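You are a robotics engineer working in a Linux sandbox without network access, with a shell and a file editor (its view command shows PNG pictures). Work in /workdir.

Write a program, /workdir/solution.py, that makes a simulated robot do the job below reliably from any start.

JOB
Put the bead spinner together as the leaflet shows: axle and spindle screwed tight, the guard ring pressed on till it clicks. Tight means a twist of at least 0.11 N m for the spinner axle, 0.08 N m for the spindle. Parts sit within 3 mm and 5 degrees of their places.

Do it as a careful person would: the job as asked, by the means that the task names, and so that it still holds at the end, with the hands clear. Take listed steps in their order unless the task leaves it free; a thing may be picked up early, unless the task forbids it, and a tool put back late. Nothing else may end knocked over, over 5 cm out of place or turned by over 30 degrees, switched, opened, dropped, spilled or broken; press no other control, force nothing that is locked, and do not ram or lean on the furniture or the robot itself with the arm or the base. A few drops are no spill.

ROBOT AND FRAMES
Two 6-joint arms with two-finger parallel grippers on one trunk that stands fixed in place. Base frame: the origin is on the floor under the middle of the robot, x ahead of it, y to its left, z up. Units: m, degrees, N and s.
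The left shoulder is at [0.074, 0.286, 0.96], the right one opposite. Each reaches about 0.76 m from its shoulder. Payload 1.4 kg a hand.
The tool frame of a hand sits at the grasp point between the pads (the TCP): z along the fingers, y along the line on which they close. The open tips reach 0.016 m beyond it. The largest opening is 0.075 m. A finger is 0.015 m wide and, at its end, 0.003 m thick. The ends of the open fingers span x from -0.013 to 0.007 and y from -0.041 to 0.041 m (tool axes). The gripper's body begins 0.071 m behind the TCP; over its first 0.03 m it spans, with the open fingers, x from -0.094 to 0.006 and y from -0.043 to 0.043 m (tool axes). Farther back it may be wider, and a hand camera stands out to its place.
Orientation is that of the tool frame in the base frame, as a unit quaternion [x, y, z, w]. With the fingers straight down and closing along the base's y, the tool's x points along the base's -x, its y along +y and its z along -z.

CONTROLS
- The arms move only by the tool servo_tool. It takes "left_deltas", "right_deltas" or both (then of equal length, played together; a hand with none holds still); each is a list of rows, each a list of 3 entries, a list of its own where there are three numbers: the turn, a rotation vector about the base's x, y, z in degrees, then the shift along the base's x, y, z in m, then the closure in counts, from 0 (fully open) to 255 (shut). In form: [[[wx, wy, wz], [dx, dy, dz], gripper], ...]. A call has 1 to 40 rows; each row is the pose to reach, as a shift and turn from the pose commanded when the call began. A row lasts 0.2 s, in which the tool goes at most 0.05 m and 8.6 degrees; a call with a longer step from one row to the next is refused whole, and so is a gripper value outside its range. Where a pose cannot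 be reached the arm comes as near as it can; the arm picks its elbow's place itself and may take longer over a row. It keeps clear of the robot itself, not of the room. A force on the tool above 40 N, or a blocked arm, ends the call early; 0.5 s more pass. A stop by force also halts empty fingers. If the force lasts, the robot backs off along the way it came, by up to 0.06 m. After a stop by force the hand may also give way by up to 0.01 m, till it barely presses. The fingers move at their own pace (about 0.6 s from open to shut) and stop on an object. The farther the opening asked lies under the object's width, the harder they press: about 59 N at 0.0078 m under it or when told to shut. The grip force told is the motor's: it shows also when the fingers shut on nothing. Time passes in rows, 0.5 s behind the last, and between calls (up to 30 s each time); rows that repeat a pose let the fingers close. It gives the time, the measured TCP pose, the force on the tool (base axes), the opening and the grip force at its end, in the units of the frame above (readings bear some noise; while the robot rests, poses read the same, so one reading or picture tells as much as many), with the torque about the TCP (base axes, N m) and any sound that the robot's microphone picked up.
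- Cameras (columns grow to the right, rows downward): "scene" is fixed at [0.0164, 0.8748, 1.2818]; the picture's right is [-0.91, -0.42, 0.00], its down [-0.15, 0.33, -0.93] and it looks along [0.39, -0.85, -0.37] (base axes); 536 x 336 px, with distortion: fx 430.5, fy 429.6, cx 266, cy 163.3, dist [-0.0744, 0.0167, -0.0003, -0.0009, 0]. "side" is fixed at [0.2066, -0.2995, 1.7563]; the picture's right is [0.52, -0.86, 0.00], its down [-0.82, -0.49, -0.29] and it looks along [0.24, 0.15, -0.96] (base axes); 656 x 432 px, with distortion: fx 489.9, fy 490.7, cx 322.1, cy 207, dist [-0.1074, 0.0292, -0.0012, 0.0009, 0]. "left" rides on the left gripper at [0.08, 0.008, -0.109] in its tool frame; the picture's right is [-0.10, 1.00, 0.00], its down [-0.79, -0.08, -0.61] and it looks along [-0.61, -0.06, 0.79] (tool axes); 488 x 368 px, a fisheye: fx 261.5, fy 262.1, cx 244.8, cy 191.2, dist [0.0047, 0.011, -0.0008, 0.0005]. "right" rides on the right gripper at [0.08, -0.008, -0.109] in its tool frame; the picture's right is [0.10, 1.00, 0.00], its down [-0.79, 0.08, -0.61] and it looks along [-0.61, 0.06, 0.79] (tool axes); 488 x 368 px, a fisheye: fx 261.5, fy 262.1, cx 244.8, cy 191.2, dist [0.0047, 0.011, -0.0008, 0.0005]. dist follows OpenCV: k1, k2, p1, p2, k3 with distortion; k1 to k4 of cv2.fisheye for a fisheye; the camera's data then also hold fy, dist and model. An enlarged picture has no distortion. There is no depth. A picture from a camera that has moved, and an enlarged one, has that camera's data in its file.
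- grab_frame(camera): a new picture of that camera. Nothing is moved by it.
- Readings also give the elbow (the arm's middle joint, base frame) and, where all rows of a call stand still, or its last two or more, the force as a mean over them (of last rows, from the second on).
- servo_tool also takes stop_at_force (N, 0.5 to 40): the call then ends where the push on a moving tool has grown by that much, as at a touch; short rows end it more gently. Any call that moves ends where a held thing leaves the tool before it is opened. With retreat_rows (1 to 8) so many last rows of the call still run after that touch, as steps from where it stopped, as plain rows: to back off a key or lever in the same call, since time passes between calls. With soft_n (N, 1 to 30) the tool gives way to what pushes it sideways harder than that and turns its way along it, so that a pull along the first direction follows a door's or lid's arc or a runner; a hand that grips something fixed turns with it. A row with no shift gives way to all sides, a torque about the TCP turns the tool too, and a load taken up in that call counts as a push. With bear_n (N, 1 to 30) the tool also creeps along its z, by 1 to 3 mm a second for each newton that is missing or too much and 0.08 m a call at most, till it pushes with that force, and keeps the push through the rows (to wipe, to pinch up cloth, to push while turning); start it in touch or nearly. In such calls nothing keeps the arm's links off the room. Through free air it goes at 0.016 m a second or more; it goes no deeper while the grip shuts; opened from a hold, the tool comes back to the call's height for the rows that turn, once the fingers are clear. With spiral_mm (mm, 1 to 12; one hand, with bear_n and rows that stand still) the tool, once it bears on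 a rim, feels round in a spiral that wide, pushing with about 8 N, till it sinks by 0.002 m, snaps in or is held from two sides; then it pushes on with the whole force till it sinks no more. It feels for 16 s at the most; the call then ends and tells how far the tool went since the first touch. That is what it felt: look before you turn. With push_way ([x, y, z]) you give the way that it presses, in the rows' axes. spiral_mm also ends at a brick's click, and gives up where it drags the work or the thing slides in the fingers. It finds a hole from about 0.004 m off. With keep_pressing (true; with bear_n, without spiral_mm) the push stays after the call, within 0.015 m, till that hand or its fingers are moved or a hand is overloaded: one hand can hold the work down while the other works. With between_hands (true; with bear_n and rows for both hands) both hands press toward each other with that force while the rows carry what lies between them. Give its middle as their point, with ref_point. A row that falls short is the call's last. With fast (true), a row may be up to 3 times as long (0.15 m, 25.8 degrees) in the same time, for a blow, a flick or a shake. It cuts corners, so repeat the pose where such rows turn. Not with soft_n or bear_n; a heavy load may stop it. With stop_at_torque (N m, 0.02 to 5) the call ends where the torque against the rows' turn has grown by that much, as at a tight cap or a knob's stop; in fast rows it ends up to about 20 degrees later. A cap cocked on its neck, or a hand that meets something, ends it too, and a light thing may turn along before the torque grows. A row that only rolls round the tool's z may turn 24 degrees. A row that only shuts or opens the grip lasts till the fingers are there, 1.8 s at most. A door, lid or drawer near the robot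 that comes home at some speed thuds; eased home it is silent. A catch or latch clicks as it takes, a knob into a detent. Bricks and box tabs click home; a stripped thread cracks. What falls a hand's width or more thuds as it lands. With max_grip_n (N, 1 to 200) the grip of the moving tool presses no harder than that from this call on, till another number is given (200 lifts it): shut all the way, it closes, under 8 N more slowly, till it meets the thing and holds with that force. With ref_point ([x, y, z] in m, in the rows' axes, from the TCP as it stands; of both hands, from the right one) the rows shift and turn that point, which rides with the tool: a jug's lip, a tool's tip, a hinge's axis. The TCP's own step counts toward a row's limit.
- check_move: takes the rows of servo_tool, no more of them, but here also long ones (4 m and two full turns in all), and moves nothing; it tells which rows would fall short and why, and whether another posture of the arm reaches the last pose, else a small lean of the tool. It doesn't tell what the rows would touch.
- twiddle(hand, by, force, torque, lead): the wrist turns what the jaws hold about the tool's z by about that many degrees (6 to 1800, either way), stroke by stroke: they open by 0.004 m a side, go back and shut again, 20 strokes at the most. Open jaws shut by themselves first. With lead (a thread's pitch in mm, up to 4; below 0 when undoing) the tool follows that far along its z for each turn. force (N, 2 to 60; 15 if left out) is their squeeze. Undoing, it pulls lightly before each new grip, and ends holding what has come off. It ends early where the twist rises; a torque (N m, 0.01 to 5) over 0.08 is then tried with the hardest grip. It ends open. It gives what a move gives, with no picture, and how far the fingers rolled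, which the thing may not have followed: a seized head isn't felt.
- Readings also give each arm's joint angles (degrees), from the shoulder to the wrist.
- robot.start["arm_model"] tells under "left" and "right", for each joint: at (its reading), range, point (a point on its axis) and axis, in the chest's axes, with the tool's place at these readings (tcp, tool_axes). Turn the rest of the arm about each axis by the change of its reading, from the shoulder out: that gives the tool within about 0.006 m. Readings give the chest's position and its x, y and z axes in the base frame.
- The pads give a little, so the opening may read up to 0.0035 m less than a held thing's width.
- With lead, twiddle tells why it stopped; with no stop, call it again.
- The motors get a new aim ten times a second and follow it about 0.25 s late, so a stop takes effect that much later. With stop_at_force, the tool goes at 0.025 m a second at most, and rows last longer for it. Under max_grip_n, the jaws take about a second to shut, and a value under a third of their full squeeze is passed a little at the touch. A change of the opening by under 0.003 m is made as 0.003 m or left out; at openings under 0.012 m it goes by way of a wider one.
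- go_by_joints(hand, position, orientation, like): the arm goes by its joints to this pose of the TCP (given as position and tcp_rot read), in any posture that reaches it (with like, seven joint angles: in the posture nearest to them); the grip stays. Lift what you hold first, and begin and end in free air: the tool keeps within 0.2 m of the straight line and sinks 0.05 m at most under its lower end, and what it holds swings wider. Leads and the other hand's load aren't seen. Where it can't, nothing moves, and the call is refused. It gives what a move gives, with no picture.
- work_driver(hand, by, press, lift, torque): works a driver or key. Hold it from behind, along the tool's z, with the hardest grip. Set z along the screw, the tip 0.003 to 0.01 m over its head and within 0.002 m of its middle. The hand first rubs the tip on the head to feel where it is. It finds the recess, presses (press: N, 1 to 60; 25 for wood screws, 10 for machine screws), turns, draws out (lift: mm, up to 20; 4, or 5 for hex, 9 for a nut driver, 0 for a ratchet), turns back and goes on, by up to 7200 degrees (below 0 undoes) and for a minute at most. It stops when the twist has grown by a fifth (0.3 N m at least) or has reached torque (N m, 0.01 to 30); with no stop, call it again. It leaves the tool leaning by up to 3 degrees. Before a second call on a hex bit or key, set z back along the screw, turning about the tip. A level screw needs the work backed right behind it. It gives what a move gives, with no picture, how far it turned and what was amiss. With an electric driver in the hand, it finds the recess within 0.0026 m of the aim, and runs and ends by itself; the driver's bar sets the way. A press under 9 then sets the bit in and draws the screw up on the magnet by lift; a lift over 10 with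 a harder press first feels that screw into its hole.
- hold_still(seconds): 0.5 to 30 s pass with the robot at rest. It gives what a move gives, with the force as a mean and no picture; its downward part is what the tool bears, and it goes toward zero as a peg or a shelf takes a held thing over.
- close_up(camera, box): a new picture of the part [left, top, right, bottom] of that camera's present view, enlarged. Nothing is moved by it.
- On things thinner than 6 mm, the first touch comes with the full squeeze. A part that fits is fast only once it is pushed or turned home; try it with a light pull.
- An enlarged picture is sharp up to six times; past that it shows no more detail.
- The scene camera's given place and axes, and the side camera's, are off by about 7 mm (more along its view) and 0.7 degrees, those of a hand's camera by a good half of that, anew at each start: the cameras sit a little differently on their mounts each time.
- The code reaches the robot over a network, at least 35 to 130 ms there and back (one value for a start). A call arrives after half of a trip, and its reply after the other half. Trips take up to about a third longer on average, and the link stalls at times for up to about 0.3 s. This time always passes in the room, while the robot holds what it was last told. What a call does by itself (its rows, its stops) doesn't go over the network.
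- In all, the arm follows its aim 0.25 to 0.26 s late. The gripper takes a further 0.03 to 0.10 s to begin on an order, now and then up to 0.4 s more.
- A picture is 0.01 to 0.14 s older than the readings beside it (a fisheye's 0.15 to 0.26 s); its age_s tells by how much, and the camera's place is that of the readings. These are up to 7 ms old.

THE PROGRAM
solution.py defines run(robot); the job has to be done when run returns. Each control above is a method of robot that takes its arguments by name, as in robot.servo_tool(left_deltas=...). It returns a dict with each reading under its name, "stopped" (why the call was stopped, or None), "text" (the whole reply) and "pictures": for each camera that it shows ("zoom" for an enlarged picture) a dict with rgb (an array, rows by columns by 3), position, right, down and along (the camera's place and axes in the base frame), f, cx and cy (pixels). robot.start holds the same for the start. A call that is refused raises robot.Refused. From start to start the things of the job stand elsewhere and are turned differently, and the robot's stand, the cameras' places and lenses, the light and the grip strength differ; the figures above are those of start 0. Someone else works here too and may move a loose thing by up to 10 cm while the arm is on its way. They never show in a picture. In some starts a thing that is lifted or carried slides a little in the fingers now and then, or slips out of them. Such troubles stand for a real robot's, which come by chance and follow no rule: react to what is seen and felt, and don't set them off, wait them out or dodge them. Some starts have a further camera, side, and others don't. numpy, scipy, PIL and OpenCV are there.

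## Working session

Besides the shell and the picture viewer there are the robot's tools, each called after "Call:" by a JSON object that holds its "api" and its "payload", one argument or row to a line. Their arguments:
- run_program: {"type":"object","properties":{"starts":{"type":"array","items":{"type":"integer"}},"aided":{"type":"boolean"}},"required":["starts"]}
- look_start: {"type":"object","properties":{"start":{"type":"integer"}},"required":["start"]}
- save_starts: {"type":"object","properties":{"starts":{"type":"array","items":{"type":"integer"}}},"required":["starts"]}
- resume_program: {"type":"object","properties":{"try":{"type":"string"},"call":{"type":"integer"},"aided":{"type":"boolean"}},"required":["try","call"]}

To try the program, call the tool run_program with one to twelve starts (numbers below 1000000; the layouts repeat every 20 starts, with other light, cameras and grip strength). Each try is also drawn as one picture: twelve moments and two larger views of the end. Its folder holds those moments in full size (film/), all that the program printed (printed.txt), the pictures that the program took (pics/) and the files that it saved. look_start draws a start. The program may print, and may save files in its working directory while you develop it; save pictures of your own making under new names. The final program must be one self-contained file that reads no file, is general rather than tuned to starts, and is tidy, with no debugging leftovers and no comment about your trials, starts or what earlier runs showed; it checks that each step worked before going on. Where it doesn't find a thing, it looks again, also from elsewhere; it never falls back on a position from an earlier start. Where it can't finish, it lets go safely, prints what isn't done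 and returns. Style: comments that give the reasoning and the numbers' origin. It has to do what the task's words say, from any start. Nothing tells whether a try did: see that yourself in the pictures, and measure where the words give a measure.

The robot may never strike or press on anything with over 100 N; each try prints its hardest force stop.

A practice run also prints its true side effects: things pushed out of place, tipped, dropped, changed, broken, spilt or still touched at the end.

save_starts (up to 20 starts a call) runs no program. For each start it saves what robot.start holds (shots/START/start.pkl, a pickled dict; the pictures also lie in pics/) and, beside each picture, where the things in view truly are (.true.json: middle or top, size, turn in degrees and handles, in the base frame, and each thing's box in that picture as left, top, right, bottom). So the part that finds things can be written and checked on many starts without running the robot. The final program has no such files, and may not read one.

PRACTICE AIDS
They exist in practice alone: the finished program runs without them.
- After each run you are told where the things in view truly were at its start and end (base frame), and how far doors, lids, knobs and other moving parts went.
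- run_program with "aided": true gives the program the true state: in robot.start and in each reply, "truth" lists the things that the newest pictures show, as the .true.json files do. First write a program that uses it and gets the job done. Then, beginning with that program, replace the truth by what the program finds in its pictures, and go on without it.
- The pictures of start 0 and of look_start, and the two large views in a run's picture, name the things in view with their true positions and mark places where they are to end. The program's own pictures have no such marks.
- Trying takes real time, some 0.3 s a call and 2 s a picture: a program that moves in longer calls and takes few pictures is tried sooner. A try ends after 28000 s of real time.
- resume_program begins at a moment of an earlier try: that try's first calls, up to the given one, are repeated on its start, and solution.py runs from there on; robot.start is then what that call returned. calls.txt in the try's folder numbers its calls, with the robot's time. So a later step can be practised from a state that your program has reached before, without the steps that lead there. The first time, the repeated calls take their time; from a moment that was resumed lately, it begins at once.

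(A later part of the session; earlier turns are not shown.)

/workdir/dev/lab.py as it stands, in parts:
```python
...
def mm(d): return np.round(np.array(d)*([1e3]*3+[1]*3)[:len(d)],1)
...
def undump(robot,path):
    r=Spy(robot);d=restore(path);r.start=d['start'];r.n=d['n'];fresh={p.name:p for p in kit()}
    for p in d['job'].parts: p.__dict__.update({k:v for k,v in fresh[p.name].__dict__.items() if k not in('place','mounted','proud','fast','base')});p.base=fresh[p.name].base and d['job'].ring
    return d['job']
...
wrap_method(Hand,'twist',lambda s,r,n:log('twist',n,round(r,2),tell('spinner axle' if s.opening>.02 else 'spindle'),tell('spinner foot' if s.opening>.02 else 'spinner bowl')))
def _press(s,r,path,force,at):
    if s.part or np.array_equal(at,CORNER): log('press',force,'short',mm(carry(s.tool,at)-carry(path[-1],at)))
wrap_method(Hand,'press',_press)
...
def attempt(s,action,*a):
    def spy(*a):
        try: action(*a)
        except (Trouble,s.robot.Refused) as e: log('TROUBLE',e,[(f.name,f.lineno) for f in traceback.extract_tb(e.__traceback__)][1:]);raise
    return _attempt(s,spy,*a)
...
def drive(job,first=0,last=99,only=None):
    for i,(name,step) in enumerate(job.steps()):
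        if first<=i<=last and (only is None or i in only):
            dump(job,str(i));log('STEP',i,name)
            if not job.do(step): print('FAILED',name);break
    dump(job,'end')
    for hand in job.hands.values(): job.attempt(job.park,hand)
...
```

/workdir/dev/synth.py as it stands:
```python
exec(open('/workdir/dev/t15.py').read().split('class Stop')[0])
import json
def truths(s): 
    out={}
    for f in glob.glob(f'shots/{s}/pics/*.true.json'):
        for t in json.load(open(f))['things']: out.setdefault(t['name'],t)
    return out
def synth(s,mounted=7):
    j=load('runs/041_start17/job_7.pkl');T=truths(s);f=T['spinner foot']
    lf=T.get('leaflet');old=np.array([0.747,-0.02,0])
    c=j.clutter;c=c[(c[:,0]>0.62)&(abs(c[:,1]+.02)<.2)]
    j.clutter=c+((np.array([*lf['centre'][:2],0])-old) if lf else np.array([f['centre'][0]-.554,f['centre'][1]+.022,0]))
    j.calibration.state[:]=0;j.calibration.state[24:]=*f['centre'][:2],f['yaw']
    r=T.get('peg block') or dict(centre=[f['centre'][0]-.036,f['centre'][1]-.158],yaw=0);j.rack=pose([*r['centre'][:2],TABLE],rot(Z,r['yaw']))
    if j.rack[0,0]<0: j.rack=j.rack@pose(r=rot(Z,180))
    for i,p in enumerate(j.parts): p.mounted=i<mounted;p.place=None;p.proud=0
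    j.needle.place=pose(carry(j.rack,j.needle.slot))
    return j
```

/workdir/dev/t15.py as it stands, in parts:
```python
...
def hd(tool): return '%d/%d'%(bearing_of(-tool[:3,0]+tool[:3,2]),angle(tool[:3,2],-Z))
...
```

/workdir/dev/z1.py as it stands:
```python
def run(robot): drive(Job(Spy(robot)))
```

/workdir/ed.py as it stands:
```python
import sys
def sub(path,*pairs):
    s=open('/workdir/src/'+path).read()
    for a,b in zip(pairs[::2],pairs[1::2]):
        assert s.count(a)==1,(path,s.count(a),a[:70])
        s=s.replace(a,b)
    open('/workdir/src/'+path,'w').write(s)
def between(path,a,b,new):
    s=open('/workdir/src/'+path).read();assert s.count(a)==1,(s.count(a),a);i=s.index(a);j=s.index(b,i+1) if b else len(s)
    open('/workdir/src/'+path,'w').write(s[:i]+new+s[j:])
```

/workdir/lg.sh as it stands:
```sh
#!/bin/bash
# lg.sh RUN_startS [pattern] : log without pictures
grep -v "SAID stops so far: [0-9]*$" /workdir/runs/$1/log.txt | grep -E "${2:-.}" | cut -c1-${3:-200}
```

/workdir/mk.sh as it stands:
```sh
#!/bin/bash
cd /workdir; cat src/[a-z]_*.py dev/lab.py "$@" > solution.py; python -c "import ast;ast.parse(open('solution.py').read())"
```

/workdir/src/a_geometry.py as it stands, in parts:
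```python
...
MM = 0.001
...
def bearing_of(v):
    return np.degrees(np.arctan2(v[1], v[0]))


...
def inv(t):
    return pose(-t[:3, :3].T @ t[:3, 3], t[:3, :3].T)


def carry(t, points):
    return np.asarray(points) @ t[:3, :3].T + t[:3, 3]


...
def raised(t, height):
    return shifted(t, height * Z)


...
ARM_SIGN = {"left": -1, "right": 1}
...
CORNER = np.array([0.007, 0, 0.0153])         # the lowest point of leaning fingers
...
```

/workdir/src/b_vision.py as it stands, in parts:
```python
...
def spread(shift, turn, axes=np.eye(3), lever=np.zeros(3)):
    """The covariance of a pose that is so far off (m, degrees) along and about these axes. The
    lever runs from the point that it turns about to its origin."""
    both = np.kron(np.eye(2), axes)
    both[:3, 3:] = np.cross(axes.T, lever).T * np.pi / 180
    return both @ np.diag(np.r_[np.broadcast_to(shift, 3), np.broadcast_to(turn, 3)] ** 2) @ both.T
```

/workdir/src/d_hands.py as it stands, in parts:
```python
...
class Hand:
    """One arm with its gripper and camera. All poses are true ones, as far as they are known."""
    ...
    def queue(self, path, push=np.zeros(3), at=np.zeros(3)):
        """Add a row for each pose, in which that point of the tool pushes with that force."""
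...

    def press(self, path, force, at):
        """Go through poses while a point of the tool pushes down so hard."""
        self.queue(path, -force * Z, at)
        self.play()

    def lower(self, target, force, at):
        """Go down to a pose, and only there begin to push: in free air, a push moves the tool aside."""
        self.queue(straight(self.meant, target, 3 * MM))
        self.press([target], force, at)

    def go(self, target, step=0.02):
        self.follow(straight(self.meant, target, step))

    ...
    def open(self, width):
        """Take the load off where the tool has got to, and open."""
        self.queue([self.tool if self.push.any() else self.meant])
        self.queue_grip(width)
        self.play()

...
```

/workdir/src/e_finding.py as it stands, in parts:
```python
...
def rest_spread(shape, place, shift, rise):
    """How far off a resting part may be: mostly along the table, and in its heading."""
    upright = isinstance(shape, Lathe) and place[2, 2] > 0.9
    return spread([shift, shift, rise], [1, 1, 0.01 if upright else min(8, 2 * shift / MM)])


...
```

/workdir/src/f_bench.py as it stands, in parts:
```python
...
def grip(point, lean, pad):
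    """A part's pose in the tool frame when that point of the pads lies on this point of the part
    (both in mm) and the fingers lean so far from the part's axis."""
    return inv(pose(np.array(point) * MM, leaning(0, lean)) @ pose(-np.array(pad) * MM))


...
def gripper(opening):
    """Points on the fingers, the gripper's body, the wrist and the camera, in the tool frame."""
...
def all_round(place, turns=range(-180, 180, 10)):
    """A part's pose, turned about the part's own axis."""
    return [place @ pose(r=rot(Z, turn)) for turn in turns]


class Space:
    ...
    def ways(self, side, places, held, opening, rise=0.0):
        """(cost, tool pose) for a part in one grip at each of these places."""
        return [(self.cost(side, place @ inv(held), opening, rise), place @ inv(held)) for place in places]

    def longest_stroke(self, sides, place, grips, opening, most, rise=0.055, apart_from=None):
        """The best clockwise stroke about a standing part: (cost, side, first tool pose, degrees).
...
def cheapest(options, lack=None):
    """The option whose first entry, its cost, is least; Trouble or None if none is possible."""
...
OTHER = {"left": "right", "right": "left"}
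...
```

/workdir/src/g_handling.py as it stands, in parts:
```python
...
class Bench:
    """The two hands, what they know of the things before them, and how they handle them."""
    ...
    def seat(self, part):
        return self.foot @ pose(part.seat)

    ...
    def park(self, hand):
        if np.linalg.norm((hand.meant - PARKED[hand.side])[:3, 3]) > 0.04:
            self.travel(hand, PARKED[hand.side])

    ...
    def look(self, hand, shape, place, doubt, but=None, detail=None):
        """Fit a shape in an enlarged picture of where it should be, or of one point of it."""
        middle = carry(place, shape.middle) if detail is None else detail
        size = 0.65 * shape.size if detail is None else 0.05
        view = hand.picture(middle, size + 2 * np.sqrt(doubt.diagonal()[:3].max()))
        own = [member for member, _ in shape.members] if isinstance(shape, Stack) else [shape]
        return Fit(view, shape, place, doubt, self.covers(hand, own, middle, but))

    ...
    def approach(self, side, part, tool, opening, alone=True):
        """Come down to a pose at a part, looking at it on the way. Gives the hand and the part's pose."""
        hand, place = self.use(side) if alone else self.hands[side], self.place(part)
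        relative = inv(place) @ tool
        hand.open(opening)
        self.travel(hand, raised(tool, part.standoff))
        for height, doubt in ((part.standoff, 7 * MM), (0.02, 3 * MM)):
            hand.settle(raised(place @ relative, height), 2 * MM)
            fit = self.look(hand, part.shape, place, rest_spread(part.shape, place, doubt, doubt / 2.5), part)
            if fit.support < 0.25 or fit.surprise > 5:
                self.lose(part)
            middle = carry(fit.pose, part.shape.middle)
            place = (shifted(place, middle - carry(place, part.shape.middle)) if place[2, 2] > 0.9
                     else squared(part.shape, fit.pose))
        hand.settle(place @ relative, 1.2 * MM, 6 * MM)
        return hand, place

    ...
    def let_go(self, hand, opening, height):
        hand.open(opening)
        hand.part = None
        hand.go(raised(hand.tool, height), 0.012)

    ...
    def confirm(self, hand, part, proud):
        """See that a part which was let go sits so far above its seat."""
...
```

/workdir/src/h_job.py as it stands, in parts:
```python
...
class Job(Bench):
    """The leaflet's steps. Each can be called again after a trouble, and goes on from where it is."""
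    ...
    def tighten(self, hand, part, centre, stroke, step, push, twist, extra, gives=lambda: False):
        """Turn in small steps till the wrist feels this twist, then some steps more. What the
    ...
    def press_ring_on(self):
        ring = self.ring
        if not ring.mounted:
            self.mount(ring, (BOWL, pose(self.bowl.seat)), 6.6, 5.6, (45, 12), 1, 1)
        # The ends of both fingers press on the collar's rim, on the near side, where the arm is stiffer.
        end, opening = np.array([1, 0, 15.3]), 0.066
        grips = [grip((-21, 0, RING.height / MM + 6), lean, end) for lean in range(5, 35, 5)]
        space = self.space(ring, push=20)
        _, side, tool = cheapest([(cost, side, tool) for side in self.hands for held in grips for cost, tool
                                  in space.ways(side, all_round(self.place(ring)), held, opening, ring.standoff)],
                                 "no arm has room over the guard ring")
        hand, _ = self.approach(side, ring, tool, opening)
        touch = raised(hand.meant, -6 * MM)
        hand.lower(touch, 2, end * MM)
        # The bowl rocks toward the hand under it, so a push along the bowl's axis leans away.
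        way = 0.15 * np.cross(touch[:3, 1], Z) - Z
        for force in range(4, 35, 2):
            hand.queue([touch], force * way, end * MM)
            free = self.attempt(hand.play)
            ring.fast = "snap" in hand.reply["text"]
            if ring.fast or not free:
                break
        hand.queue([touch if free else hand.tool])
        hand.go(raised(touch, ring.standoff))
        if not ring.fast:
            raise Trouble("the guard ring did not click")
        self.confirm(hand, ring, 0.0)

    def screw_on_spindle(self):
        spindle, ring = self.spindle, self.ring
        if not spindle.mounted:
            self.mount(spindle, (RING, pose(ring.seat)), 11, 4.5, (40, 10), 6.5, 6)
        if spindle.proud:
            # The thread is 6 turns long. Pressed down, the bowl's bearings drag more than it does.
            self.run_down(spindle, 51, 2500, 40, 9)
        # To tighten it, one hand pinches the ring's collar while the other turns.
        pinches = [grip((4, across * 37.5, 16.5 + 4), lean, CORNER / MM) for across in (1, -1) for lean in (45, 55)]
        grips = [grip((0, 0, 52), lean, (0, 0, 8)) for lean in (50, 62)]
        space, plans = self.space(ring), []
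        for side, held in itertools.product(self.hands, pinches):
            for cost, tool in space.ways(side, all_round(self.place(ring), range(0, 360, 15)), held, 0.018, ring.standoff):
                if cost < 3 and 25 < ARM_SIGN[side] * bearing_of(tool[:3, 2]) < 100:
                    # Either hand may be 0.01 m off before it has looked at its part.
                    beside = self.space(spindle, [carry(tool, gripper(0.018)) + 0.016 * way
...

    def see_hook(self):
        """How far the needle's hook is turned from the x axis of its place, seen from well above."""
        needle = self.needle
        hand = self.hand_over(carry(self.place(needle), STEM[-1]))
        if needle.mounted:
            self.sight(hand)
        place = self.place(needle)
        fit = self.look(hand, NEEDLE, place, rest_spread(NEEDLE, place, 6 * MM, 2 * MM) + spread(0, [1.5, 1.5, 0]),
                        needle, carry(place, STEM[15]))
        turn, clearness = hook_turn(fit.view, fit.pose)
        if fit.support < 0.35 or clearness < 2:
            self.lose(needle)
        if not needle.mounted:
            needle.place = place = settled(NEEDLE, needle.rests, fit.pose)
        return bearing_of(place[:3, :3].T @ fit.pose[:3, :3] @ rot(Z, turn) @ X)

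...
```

```bash
cd /workdir; python - <<'E'
from ed import *
between('h_job.py','        # To tighten it, one hand pinches','    def see_hook','''        # To tighten it, one hand brakes the bowl with 9 N on the ring's flange while the other turns.
        # Both lean far back, since the fingers' roots are wide.
        brakes = [grip((-45, 0, 11.5 + 5), lean, CORNER / MM) for lean in (55, 65)]
        grips = [grip((0, 0, 52), lean, (0, 0, 8)) for lean in (62, 72, 82)]
        space, plans = self.space(ring, push=9), []
        for side, held in itertools.product(self.hands, brakes):
            for cost, tool in space.ways(side, all_round(self.place(ring)), held, 0.01, ring.standoff):
                if cost < 6 and 45 < ARM_SIGN[side] * bearing_of(tool[:3, 2]) < 110:
                    # Either hand may be 0.01 m off before it has looked at its part.
                    beside = self.space(spindle, [carry(tool, gripper(0.01)) + 0.02 * way
                                                  for way in (X, -X, Y, -Y, Z, -Z)])
                    turn = beside.longest_stroke([OTHER[side]], self.place(spindle), grips, 0.034, 60,
                                                 spindle.standoff, apart_from=tool)
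                    plans += [(cost + turn[0], side, tool, *turn[2:])] if turn else []
        _, side, brake, tool, stroke = cheapest(plans, "the hands have no room to tighten the spindle")
        holder, _ = self.approach(side, ring, brake, 0.01)
        holder.lower(raised(holder.meant, -7 * MM), 9, CORNER)
        hand, place = self.approach(OTHER[side], spindle, tool, 0.034, alone=False)
        # Past 0.16 N m the bowl slips in the ring, so some steps more do the thread no harm.
        self.tighten(hand, spindle, place[:3, 3], stroke, 4, 2, 0.11, 3)
        self.let_go(hand, 0.034, spindle.standoff)
        self.park(hand)
        holder.queue([holder.tool])
        holder.go(raised(holder.tool, ring.standoff))
        self.confirm(holder, spindle, 0.0)

''')
sub('g_handling.py','''            fit = self.look(hand, part.shape, place, rest_spread(part.shape, place, doubt, doubt / 2.5), part)
''','''            fit = self.look(hand, part.shape, place, rest_spread(part.shape, place, doubt, doubt / 2.5) + rocking, part)
''','''        relative = inv(place) @ tool
''','''        relative = inv(place) @ tool
        rocking = spread(0, [3, 3, 0], lever=0.035 * Z) if part.base else 0
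''')
E
cat > dev/t21.py <<'E'
exec(open('/workdir/dev/synth.py').read())
class Stop(Exception): pass
def f_app(s,side,part,tool,*a,**k):
    out.append(side[0]+hd(tool));return s.hands[side],s.place(part)
def f_t(s,hand,part,c,stroke,*a): out.append(stroke);raise Stop
Bench.approach=f_app;Job.tighten=f_t;Hand.lower=lambda *a:None
for s in map(int,sys.argv[1:]):
    j=synth(s);out=[];t0=time.time()
    try: j.screw_on_spindle()
    except Stop: pass
    except Trouble as e: out.append(e)
    print(s,mm(j.seat(j.ring)[:2,3]),out,round(time.time()-t0),flush=True)
E
python dev/t21.py $(seq 0 19)
```

```text
0 [550. -59.] ['r80/64', 'l-29/71', 60] 3
1 [508.4 -14.1] ['r84/64', 'l-39/61', 60] 3
2 [361.9 -15.1] ['r88/64', 'l-49/61', 60] 4
3 [ 444.  -122.1] ['r65/64', 'l-49/61', 60] 3
4 [536.8 -79. ] ['r78/64', 'l-39/71', 60] 3
5 [514. -49.] ['r80/64', 'l-39/61', 60] 4
6 [402.8 -82. ] ['r103/64', 'l-39/61', 60] 3
7 [514.   70.1] ['l-75/64', 'r99/61', 60] 3
8 [563.2  30. ] ['l-82/64', 'r89/61', 60] 3
9 [490.  77.] ['l-79/64', 'r99/61', 60] 6
10 [462.8 -74. ] ['r73/64', 'l-49/61', 60] 6
11 [414.2 -36.2] ['r87/64', 'l-49/61', 60] 6
12 [569.2  52. ] ['l-82/64', 'r89/71', 60] 4
13 [513. -50.] ['r90/64', 'l-39/61', 60] 4
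14 [514.8 -68. ] ['r98/64', 'l-39/61', 60] 5
15 [554.8 -16. ] ['r93/64', 'l-29/61', 60] 2
16 [419.  64.] ['l-99/64', 'r59/81', 60] 3
17 [554.4   1. ] ['l-90/64', 'r89/61', 60] 3
18 [476.  74.] ['r100/64', 'l-39/61', 60] 3
19 [568.2 -83. ] ['l-92/64', 'r89/61', 60] 1
```

```bash
cd /workdir; cat > dev/z2.py <<'E'

def run(robot):
    job=undump(robot,'/workdir/runs/045_start17/job_end.pkl')
    drive(job,8,9)
E
./mk.sh dev/z2.py; tail -3 runs/045_start17/calls.txt; head -2 runs/045_start17/calls.txt
```

```text
408 940.8 s servo_tool
409 940.9 s grab_frame
410 963.0 s servo_tool
1 3.5 s servo_tool
2 5.3 s servo_tool
```

Call:
{"api": "resume_program", "payload": {
  "try": "045_start17",
  "call": 409,
  "aided": true
}}

```text
start 17: the program ran to its end; ended at 1164 s after 150 calls; force stops 0; side effects: none; picture: runs/046_start17/film.png
truly, at the start (base frame, m): spinner foot middle [0.554, -0.022, 0.75], turned -91.0 degrees; ball bearing middle [0.512, -0.18, 0.768], turned 90.0 degrees; ball bearing middle [0.428, -0.18, 0.768], turned 90.0 degrees; spacer sleeve middle [0.47, -0.18, 0.773], turned 90.0 degrees; spinner bowl middle [0.583, 0.138, 0.77], turned 93.0 degrees; beading needle middle [0.599, -0.182, 0.796], turned 110.0 degrees; spinner axle middle [0.488, -0.278, 0.753], turned 70.0 degrees; guard ring middle [0.413, 0.055, 0.752], turned 11.0 degrees; spindle middle [0.498, 0.22, 0.75], turned 101.0 degrees; peg block middle [0.518, -0.18, 0.755], turned -90.0 degrees; brake cheek middle [0.458, -0.415, 0.774], turned -93.0 degrees; plain cheek middle [0.528, -0.415, 0.771], turned -86.0 degrees; coil bridge middle [0.603, -0.375, 0.779], turned 3.0 degrees; brake cheek middle [0.458, -0.495, 0.774], turned -87.0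 degrees; plain cheek middle [0.528, -0.495, 0.771], turned -94.0 degrees; coil bridge middle [0.603, -0.485, 0.779], turned -3.0 degrees
truly, at the end (base frame, m): spinner foot middle [0.551, -0.021, 0.75], turned -91.0 degrees; spinner bowl middle [0.552, 0.002, 0.803], turned -9.0 degrees; beading needle middle [0.558, -0.085, 0.797], turned -90.0 degrees; guard ring middle [0.552, 0.002, 0.814], turned -104.0 degrees; spindle middle [0.552, 0.002, 0.858], turned 87.0 degrees; brake cheek middle [0.458, -0.415, 0.774], turned -93.0 degrees; brake cheek middle [0.458, -0.495, 0.774], turned -87.0 degrees; plain cheek middle [0.528, -0.415, 0.771], turned -86.0 degrees; seed bead dish middle [0.433, -0.62, 0.753], turned 90.0 degrees; plain cheek middle [0.528, -0.495, 0.771], turned -94.0 degrees; coil bridge middle [0.603, -0.375, 0.779], turned 3.0 degrees; coil bridge middle [0.603, -0.485, 0.779], turned -3.0 degrees; peg block middle [0.519, -0.18, 0.755], turned -90.0 degrees
```

```bash
cd /workdir; ./lg.sh 046_start17 . 200 | head -120
```

```text
 409  940.9 DUMP 8
 409  940.9 STEP 8 screw the spindle on
 413  953.7   o000 r RING 0.90/209 s0.9 [-3.9  4.2  0.8 -0.1 -0.2  0. ]
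 415  955.7   o001 r RING 0.88/232 s0.6 [-0.2 -0.5 -0.5  0.1 -0.3  0. ]
 416  957.9 AT guard ring right hd 88 lean 64 room 26 miss [ 0.   0.4 -2. ]
 417  960.2 push [ 0.  0. -9.] felt [1.4, -1.3, 11.6] short [ 8.  -9.5 -8.9 -3.5 -1.1 -2.1] lead [76.] T:d ring [0.551, -0.001] y-66 t5 z0.796
 417  960.2 press 9 short [  8.6 -10.3  -9.6]
 421  967.5   o002 l SPINDLE 0.95/146 s2.1 [ 3.7 -2.4  3.4  4.9 -1.4  0. ]
 423  969.3   o003 l SPINDLE 0.96/166 s2.3 [ 1.2  1.1 -0.1  3.8 -3.   0. ]
 425  972.4 AT spindle left hd -29 lean 61 room 67 miss [ 0.  -0.3  2. ]
 429  976.8 twist 4 0.01  T:r foot [0.551, -0.022] y-91 t0 z0.74
 430  978.2 shut left 0.0117
 431  979.3 twist 1 0.06 T:pindle [0.552, -0.003] y143 t4 z0.821 T:r bowl [0.552, 0.0] y29 t4 z0.77
 432  980.3 twist 1 0.04 T:pindle [0.553, -0.004] y139 t4 z0.821 T:r bowl [0.552, 0.0] y27 t4 z0.77
 433  981.3 twist 1 0.08 T:pindle [0.552, -0.004] y135 t4 z0.821 T:r bowl [0.552, 0.0] y23 t4 z0.77
 434  982.3 twist 1 0.07 T:pindle [0.552, -0.004] y132 t4 z0.821 T:r bowl [0.552, 0.0] y21 t4 z0.77
 435  983.4 twist 1 0.02 T:pindle [0.552, -0.004] y127 t4 z0.821 T:r bowl [0.552, 0.0] y17 t4 z0.77
 436  984.4 twist 1 0.01 T:pindle [0.552, -0.004] y124 t4 z0.821 T:r bowl [0.552, 0.0] y15 t4 z0.77
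 437  985.4 twist 1 0.05 T:pindle [0.552, -0.004] y120 t4 z0.821 T:r bowl [0.552, 0.0] y12 t4 z0.77
 438  986.5 twist 1 0.1 T:pindle [0.552, -0.004] y116 t4 z0.821 T:r bowl [0.552, 0.0] y9 t4 z0.77
 441  989.8 twist 4 0.08 T:pindle [0.552, -0.004] y116 t4 z0.821 T:r bowl [0.552, 0.0] y9 t5 z0.77
 442  990.8 twist 1 0.1 T:pindle [0.553, -0.004] y112 t5 z0.821 T:r bowl [0.552, 0.0] y9 t5 z0.77
 445  994.2 twist 4 0.08 T:pindle [0.553, -0.004] y113 t5 z0.821 T:r bowl [0.552, 0.0] y9 t5 z0.77
 446  995.2 twist 1 0.08 T:pindle [0.553, -0.004] y109 t5 z0.821 T:r bowl [0.552, 0.0] y8 t5 z0.77
 447  996.2 twist 1 0.14 T:pindle [0.553, -0.004] y105 t5 z0.821 T:r bowl [0.552, 0.0] y7 t5 z0.77
 450  999.6 twist 4 0.1 T:pindle [0.553, -0.004] y105 t5 z0.821 T:r bowl [0.552, 0.0] y7 t5 z0.77
 451 1000.6 twist 1 0.13 T:pindle [0.553, -0.004] y102 t5 z0.821 T:r bowl [0.552, 0.0] y6 t5 z0.77
 454 1003.9 twist 4 0.11 T:pindle [0.553, -0.004] y102 t5 z0.821 T:r bowl [0.552, 0.0] y6 t5 z0.77
 455 1005.1 twist 1 0.16 T:pindle [0.552, -0.004] y101 t5 z0.821 T:r bowl [0.552, 0.0] y5 t5 z0.77
 458 1008.4 twist 4 0.11 T:pindle [0.552, -0.004] y101 t5 z0.821 T:r bowl [0.552, 0.0] y5 t5 z0.77
 459 1009.4 twist 1 0.14 T:pindle [0.552, -0.004] y100 t5 z0.821 T:r bowl [0.552, 0.0] y4 t5 z0.77
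 462 1012.8 twist 4 0.12 T:pindle [0.552, -0.004] y100 t5 z0.821 T:r bowl [0.552, 0.0] y4 t5 z0.77
 469 1022.6 twist 4 0.03  T:r foot [0.551, -0.021] y-91 t0 z0.74
 470 1024.1 shut left 0.0114
 471 1025.1 twist 1 0.16 T:pindle [0.552, -0.003] y100 t4 z0.821 T:r bowl [0.552, 0.001] y4 t4 z0.77
 474 1028.4 twist 4 0.12 T:pindle [0.552, -0.003] y100 t4 z0.821 T:r bowl [0.552, 0.001] y4 t4 z0.77
 475 1029.4 twist 1 0.13 T:pindle [0.553, -0.003] y99 t4 z0.821 T:r bowl [0.552, 0.001] y3 t4 z0.77
 478 1032.8 twist 4 0.1 T:pindle [0.553, -0.003] y99 t4 z0.821 T:r bowl [0.552, 0.001] y3 t4 z0.77
 479 1033.8 twist 1 0.14 T:pindle [0.553, -0.003] y97 t4 z0.821 T:r bowl [0.552, 0.001] y1 t4 z0.77
 482 1037.1 twist 4 0.11 T:pindle [0.553, -0.003] y97 t4 z0.821 T:r bowl [0.552, 0.001] y1 t4 z0.77
 483 1038.1 twist 1 0.18 T:pindle [0.553, -0.003] y95 t4 z0.821 T:r bowl [0.552, 0.001] y-1 t4 z0.77
 486 1041.4 twist 4 0.15 T:pindle [0.553, -0.003] y95 t4 z0.821 T:r bowl [0.552, 0.001] y-1 t4 z0.77
 494 1055.5   o004 r sight 0.99/75 s0.3 [-1.9  0.   0.  -0.1  0.  -0.1]
 495 1055.5   o005 r RING 0.92/274 s0.5 [-0.5  2.2 -0.1  0.1 -0.1  0. ]
 496 1055.5   o006 r SPINDLE 0.88/137 s0.7 [-0.2  0.6  0.9  0.3  0.  -0. ]
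 496 1055.5 CONFIRMED spindle T:pindle [0.552, 0.001] y87 t0 z0.822 T:r foot [0.552, -0.021] y-91 t0 z0.74
 496 1055.5 DUMP 9
 496 1055.5 STEP 9 stand the needle in the foot
 498 1060.4   o007 r NEEDLE 1.00/58 s2.2 [ 5.7 -2.4 -3.8  0.4 -0.9 -0. ]
 498 1060.4 HOOK -162.0 world -162.0 T:needle [0.599, -0.183] y110 t0 z0.744 T:r foot [0.552, -0.021] y-91 t0 z0.74
 498 1060.4 MOVE right lean 45 (1, False, 3)
 502 1067.6   o008 r NEEDLE 0.98/81 s0.5 [ 1.3  0.6 -0.2  0.4 -0.3 -0. ]
 504 1069.7   o009 r NEEDLE 0.90/118 s1.2 [-2.7 -0.7  0.6  0.2 -0.4  0. ]
 505 1071.8 AT needle right hd 9 lean 45 room 71 miss [ 0.4 -0.   0. ]
 506 1076.2 shut right 0.011
 511 1084.5   o010 r NEEDLE 0.97/58 s2.0 [ 0.3  2.3 -3.6  0.4 -1.1  0. ]
 511 1084.5 HOOK -140.3 world -140.3 T:needle [0.6, -0.184] y130 t0 z0.744 T:r foot [0.552, -0.021] y-91 t0 z0.74
 511 1084.5 MOVE right lean 57 (3, False, 6)
 515 1091.7   o011 r NEEDLE 0.91/86 s0.6 [ 0.8 -1.1  1.3  0.2 -0.4  0. ]
 517 1093.8   o012 r NEEDLE 0.97/120 s0.6 [-0.4  0.2 -0.7  0.1 -0.   0. ]
 518 1095.9 AT needle right hd 29 lean 57 room 61 miss [ 0.4 -0.9 -0.7]
 519 1100.1 shut right 0.011
 524 1109.6   o013 r NEEDLE 0.98/60 s1.5 [ 1.6 -0.2 -2.6  0.5 -1.1 -0. ]
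 524 1109.6 HOOK -110.7 world -110.7 T:needle [0.605, -0.187] y160 t0 z0.744 T:r foot [0.552, -0.021] y-91 t0 z0.74
 524 1109.6 MOVE right lean 55 (34, True, np.float64(18.06568659260779))
 528 1116.9   o014 r NEEDLE 0.95/84 s0.7 [ 0.4 -1.4  1.5  0.  -0.4 -0. ]
 530 1119.0   o015 r NEEDLE 0.94/118 s0.9 [-1.2 -1.8 -0.6  0.1  0.  -0. ]
 531 1121.0 AT needle right hd -19 lean 55 room 56 miss [ 0.6 -0.2  1.4]
 532 1124.1 shut right 0.0108
 535 1132.7   o016 r sight 0.95/190 s0.4 [-0.5  0.9 -0.  -0.  -0.  -0.2]
 536 1132.7   o017 r NEEDLE 0.89/117 s1.5 [-0.7 -0.9 -0.2  1.9  0.2  0. ]
 541 1137.6   o018 r FOOT 0.82/211 s2.3 [-1.3  2.4  0.5  0.1 -0.1  0.3]
 542 1137.6   o019 r NEEDLE 0.86/118 s0.5 [ 0.  -0.4  0.1  0.1 -0.1  0. ]
 545 1140.4   o020 r FOOT 0.68/225 s1.7 [-0.3  1.2 -1.1  0.  -0.  -0. ]
 550 1146.8 press 1.5 short [-0.3 -1.8 -2.9]
 551 1148.6 press 1.5 short [-0.2 -2.6 -0.1]
 554 1153.2   o021 r sight 1.00/89 s0.6 [-0.   0.7 -0.  -0.1  0.1  0.1]
 555 1153.2   o022 r NEEDLE 0.98/101 s1.5 [-0.5 -1.9  2.7  0.3  0.1  0. ]
 555 1153.2 CONFIRMED needle T:needle [0.558, -0.085] y-90 t0 z0.745 T:r foot [0.551, -0.021] y-91 t0 z0.74
 557 1157.6   o023 r sight 0.96/26 s0.8 [ 0.5  0.4 -0.5 -0.   0.  -0. ]
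 558 1157.6   o024 r NEEDLE 1.00/59 s0.6 [ 0.7 -0.4  0.7  0.   0.9 -0. ]
 558 1157.6 HOOK 88.1 world -3.2 T:needle [0.558, -0.085] y-90 t0 z0.745 T:r foot [0.551, -0.021] y-91 t0 z0.74
 558 1157.6 DUMP end
```

```bash
cd /workdir; awk '/^--- /{n=$2} /^right_position/{p=$0} /^right_wrist_force/{f=$0} /^left_wrist_force/{lf=$0} /^left_wrist_torque/{lt=$0} /^right_wrist_torque/{if(n>=425&&n<=492) print n,p,f,$0,lf,lt}' runs/046_start17/replies.txt | sed 's/right_//g;s/wrist_//g;s/left_/L/g' | awk 'NR%2==1' | cut -c1-200
```

```text
425 position: [0.5544, -0.0576, 0.8241] force: [1.0, -1.6, 12.0] torque: [0.13, 0.11, 0.04] Lforce: [-0.4, 0.3, 0.1] Ltorque: [0.01, 0.0, -0.03]
427 position: [0.5544, -0.0576, 0.8241] force: [0.8, -1.2, 11.9] torque: [0.1, 0.1, 0.04] Lforce: [0.3, -1.1, -0.5] Ltorque: [0.01, 0.01, -0.01]
429 position: [0.5544, -0.0576, 0.8241] force: [1.1, -1.1, 11.1] torque: [0.16, 0.12, 0.03] Lforce: [-0.9, 0.1, -0.7] Ltorque: [-0.02, 0.03, 0.02]
431 position: [0.5553, -0.0572, 0.825] force: [1.1, -1.1, 11.5] torque: [0.15, 0.1, 0.05] Lforce: [2.7, -2.6, 0.7] Ltorque: [0.17, -0.2, 0.06]
433 position: [0.5553, -0.0571, 0.8249] force: [0.2, -0.8, 11.6] torque: [0.15, 0.11, 0.03] Lforce: [-0.6, -1.9, -0.2] Ltorque: [0.12, -0.25, 0.08]
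435 position: [0.5553, -0.0571, 0.8249] force: [0.8, -1.5, 11.3] torque: [0.13, 0.1, 0.04] Lforce: [-1.7, -0.4, 1.4] Ltorque: [0.26, -0.14, 0.02]
437 position: [0.5554, -0.0572, 0.8248] force: [0.5, -1.6, 11.3] torque: [0.12, 0.11, 0.04] Lforce: [-1.5, -0.7, 0.5] Ltorque: [0.2, -0.08, 0.05]
439 position: [0.5553, -0.0572, 0.8247] force: [-0.5, -1.8, 12.2] torque: [0.07, 0.08, 0.01] Lforce: [-2.0, -1.3, 1.6] Ltorque: [0.18, -0.07, 0.1]
441 position: [0.5552, -0.0572, 0.8247] force: [0.5, -1.0, 12.1] torque: [0.13, 0.09, 0.01] Lforce: [-1.5, -0.8, 1.2] Ltorque: [0.16, -0.11, 0.06]
443 position: [0.5549, -0.0571, 0.8246] force: [-0.2, -1.4, 11.9] torque: [0.11, 0.08, 0.03] Lforce: [-2.1, -0.7, 0.7] Ltorque: [0.18, -0.1, 0.07]
445 position: [0.5549, -0.0571, 0.8247] force: [0.3, -0.9, 12.1] torque: [0.13, 0.08, 0.0] Lforce: [-2.7, -0.6, 2.6] Ltorque: [0.17, -0.08, 0.08]
447 position: [0.5538, -0.057, 0.8242] force: [0.6, -0.7, 11.7] torque: [0.09, 0.03, 0.02] Lforce: [-2.8, 0.0, 1.8] Ltorque: [0.1, -0.08, 0.14]
449 position: [0.5537, -0.0569, 0.8242] force: [-0.7, -0.3, 12.5] torque: [0.09, 0.09, 0.0] Lforce: [-2.6, 0.9, 2.6] Ltorque: [0.08, -0.07, 0.07]
451 position: [0.5532, -0.0571, 0.824] force: [0.0, -0.4, 11.8] torque: [0.09, 0.03, 0.01] Lforce: [-2.5, -0.9, 1.7] Ltorque: [0.07, -0.1, 0.13]
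453 position: [0.5531, -0.057, 0.824] force: [0.6, -1.4, 11.5] torque: [0.12, 0.1, 0.02] Lforce: [-2.2, 0.6, 2.5] Ltorque: [0.09, -0.08, 0.11]
455 position: [0.5524, -0.057, 0.824] force: [-1.2, -1.1, 11.7] torque: [0.06, 0.03, 0.01] Lforce: [-2.5, -0.8, 1.8] Ltorque: [0.03, -0.07, 0.16]
457 position: [0.5524, -0.0569, 0.824] force: [-0.1, -1.1, 12.5] torque: [0.07, 0.08, 0.0] Lforce: [-3.3, 0.0, 2.9] Ltorque: [0.08, -0.08, 0.08]
459 position: [0.5513, -0.0568, 0.8241] force: [-1.1, -0.7, 11.6] torque: [0.05, 0.0, -0.01] Lforce: [-3.7, -1.0, 1.4] Ltorque: [-0.03, -0.09, 0.14]
461 position: [0.5512, -0.0567, 0.8241] force: [-0.1, -1.0, 12.1] torque: [0.08, 0.06, 0.0] Lforce: [-2.5, -0.5, 1.3] Ltorque: [0.08, -0.02, 0.09]
463 position: [0.5512, -0.0567, 0.8242] force: [0.0, -1.1, 10.9] torque: [0.15, 0.15, 0.05] Lforce: [3.0, 0.2, -1.6] Ltorque: [-0.06, 0.03, -0.01]
465 position: [0.5515, -0.0567, 0.8242] force: [0.4, -0.2, 11.6] torque: [0.14, 0.13, 0.01] Lforce: [4.3, -3.5, -2.0] Ltorque: [-0.02, 0.06, 0.04]
467 position: [0.5516, -0.0567, 0.8242] force: [-0.7, -0.7, 10.9] torque: [0.15, 0.15, 0.07] Lforce: [0.3, -0.9, -0.6] Ltorque: [0.03, 0.03, 0.01]
469 position: [0.5517, -0.0568, 0.8242] force: [0.0, -0.7, 11.4] torque: [0.16, 0.11, 0.06] Lforce: [1.2, -1.2, -0.4] Ltorque: [0.04, 0.02, 0.04]
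471 position: [0.5513, -0.056, 0.8251] force: [-0.9, -0.2, 11.5] torque: [0.09, 0.06, 0.0] Lforce: [-1.2, -1.1, 1.1] Ltorque: [0.28, -0.18, 0.16]
473 position: [0.5512, -0.0559, 0.8251] force: [-1.0, -1.5, 12.5] torque: [0.1, 0.09, 0.06] Lforce: [-0.3, -0.1, 1.4] Ltorque: [0.3, -0.12, 0.13]
475 position: [0.5508, -0.056, 0.825] force: [-0.4, -1.7, 11.6] torque: [0.11, 0.02, 0.01] Lforce: [-1.2, -0.8, 2.1] Ltorque: [0.31, -0.17, 0.13]
477 position: [0.5507, -0.0559, 0.825] force: [-0.2, -0.9, 11.8] torque: [0.1, 0.13, 0.02] Lforce: [-1.1, 0.3, 2.2] Ltorque: [0.28, -0.12, 0.12]
479 position: [0.5501, -0.0557, 0.8246] force: [-0.4, -2.0, 11.2] torque: [0.14, 0.01, 0.02] Lforce: [-5.2, 1.7, 3.5] Ltorque: [0.21, -0.18, 0.14]
481 position: [0.55, -0.0556, 0.8246] force: [0.2, -1.1, 11.6] torque: [0.14, 0.13, 0.01] Lforce: [-1.6, -1.1, 2.2] Ltorque: [0.25, -0.16, 0.09]
483 position: [0.5485, -0.0554, 0.8248] force: [-1.1, -0.8, 13.3] torque: [0.08, 0.04, -0.04] Lforce: [-1.6, 0.8, 2.2] Ltorque: [0.24, -0.14, 0.18]
485 position: [0.5485, -0.0552, 0.8248] force: [0.6, -0.4, 13.1] torque: [0.11, 0.07, 0.03] Lforce: [-1.1, 1.0, 1.8] Ltorque: [0.27, -0.13, 0.15]
487 position: [0.5476, -0.0552, 0.8247] force: [-0.7, -0.8, 12.3] torque: [0.08, 0.03, 0.02] Lforce: [-1.2, -1.6, 1.8] Ltorque: [0.25, -0.14, 0.19]
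489 position: [0.5497, -0.0554, 0.8246] force: [0.1, -1.1, 11.5] torque: [0.17, 0.18, 0.03] Lforce: [-1.5, 0.7, 2.2] Ltorque: [0.1, -0.12, 0.05]
491 position: [0.5512, -0.0561, 0.8242] force: [-0.2, -0.8, 11.1] torque: [0.14, 0.17, 0.03] Lforce: [-0.9, -0.1, -1.4] Ltorque: [-0.01, -0.05, 0.0]
```

```bash
cd /workdir; python - <<'E'
from ed import *
sub('d_hands.py','''    def press(self, path, force, at):
        """Go through poses while a point of the tool pushes down so hard."""
        self.queue(path, -force * Z, at)
''','''    def press(self, path, force, at, slant=0.0):
        """Go through poses while a point of the tool pushes down so hard, and by a share of that ahead."""
        self.queue(path, force * (slant * np.cross(path[-1][:3, 1], Z) - Z), at)
''','def lower(self, target, force, at):','def lower(self, target, force, at, slant=0.0):','self.press([target], force, at)','self.press([target], force, at, slant)')
sub('h_job.py','''        way = 0.15 * np.cross(touch[:3, 1], Z) - Z
        for force in range(4, 35, 2):
            hand.queue([touch], force * way, end * MM)
            free = self.attempt(hand.play)
''','''        for force in range(4, 35, 2):
            free = self.attempt(hand.press, [touch], force, end * MM, 0.15)
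''','-7 * MM), 9, CORNER)','-7 * MM), 9, CORNER, 0.3)')
s=open('dev/lab.py').read()
s=s.replace("def _press(s,r,path,force,at):\n    if s.part or np.array_equal(at,CORNER): log","def _press(s,r,path,force,at,slant=0):\n    if s.part: log")
open('dev/lab.py','w').write(s)
E
./mk.sh dev/z1.py
```

```text
(no output)
```

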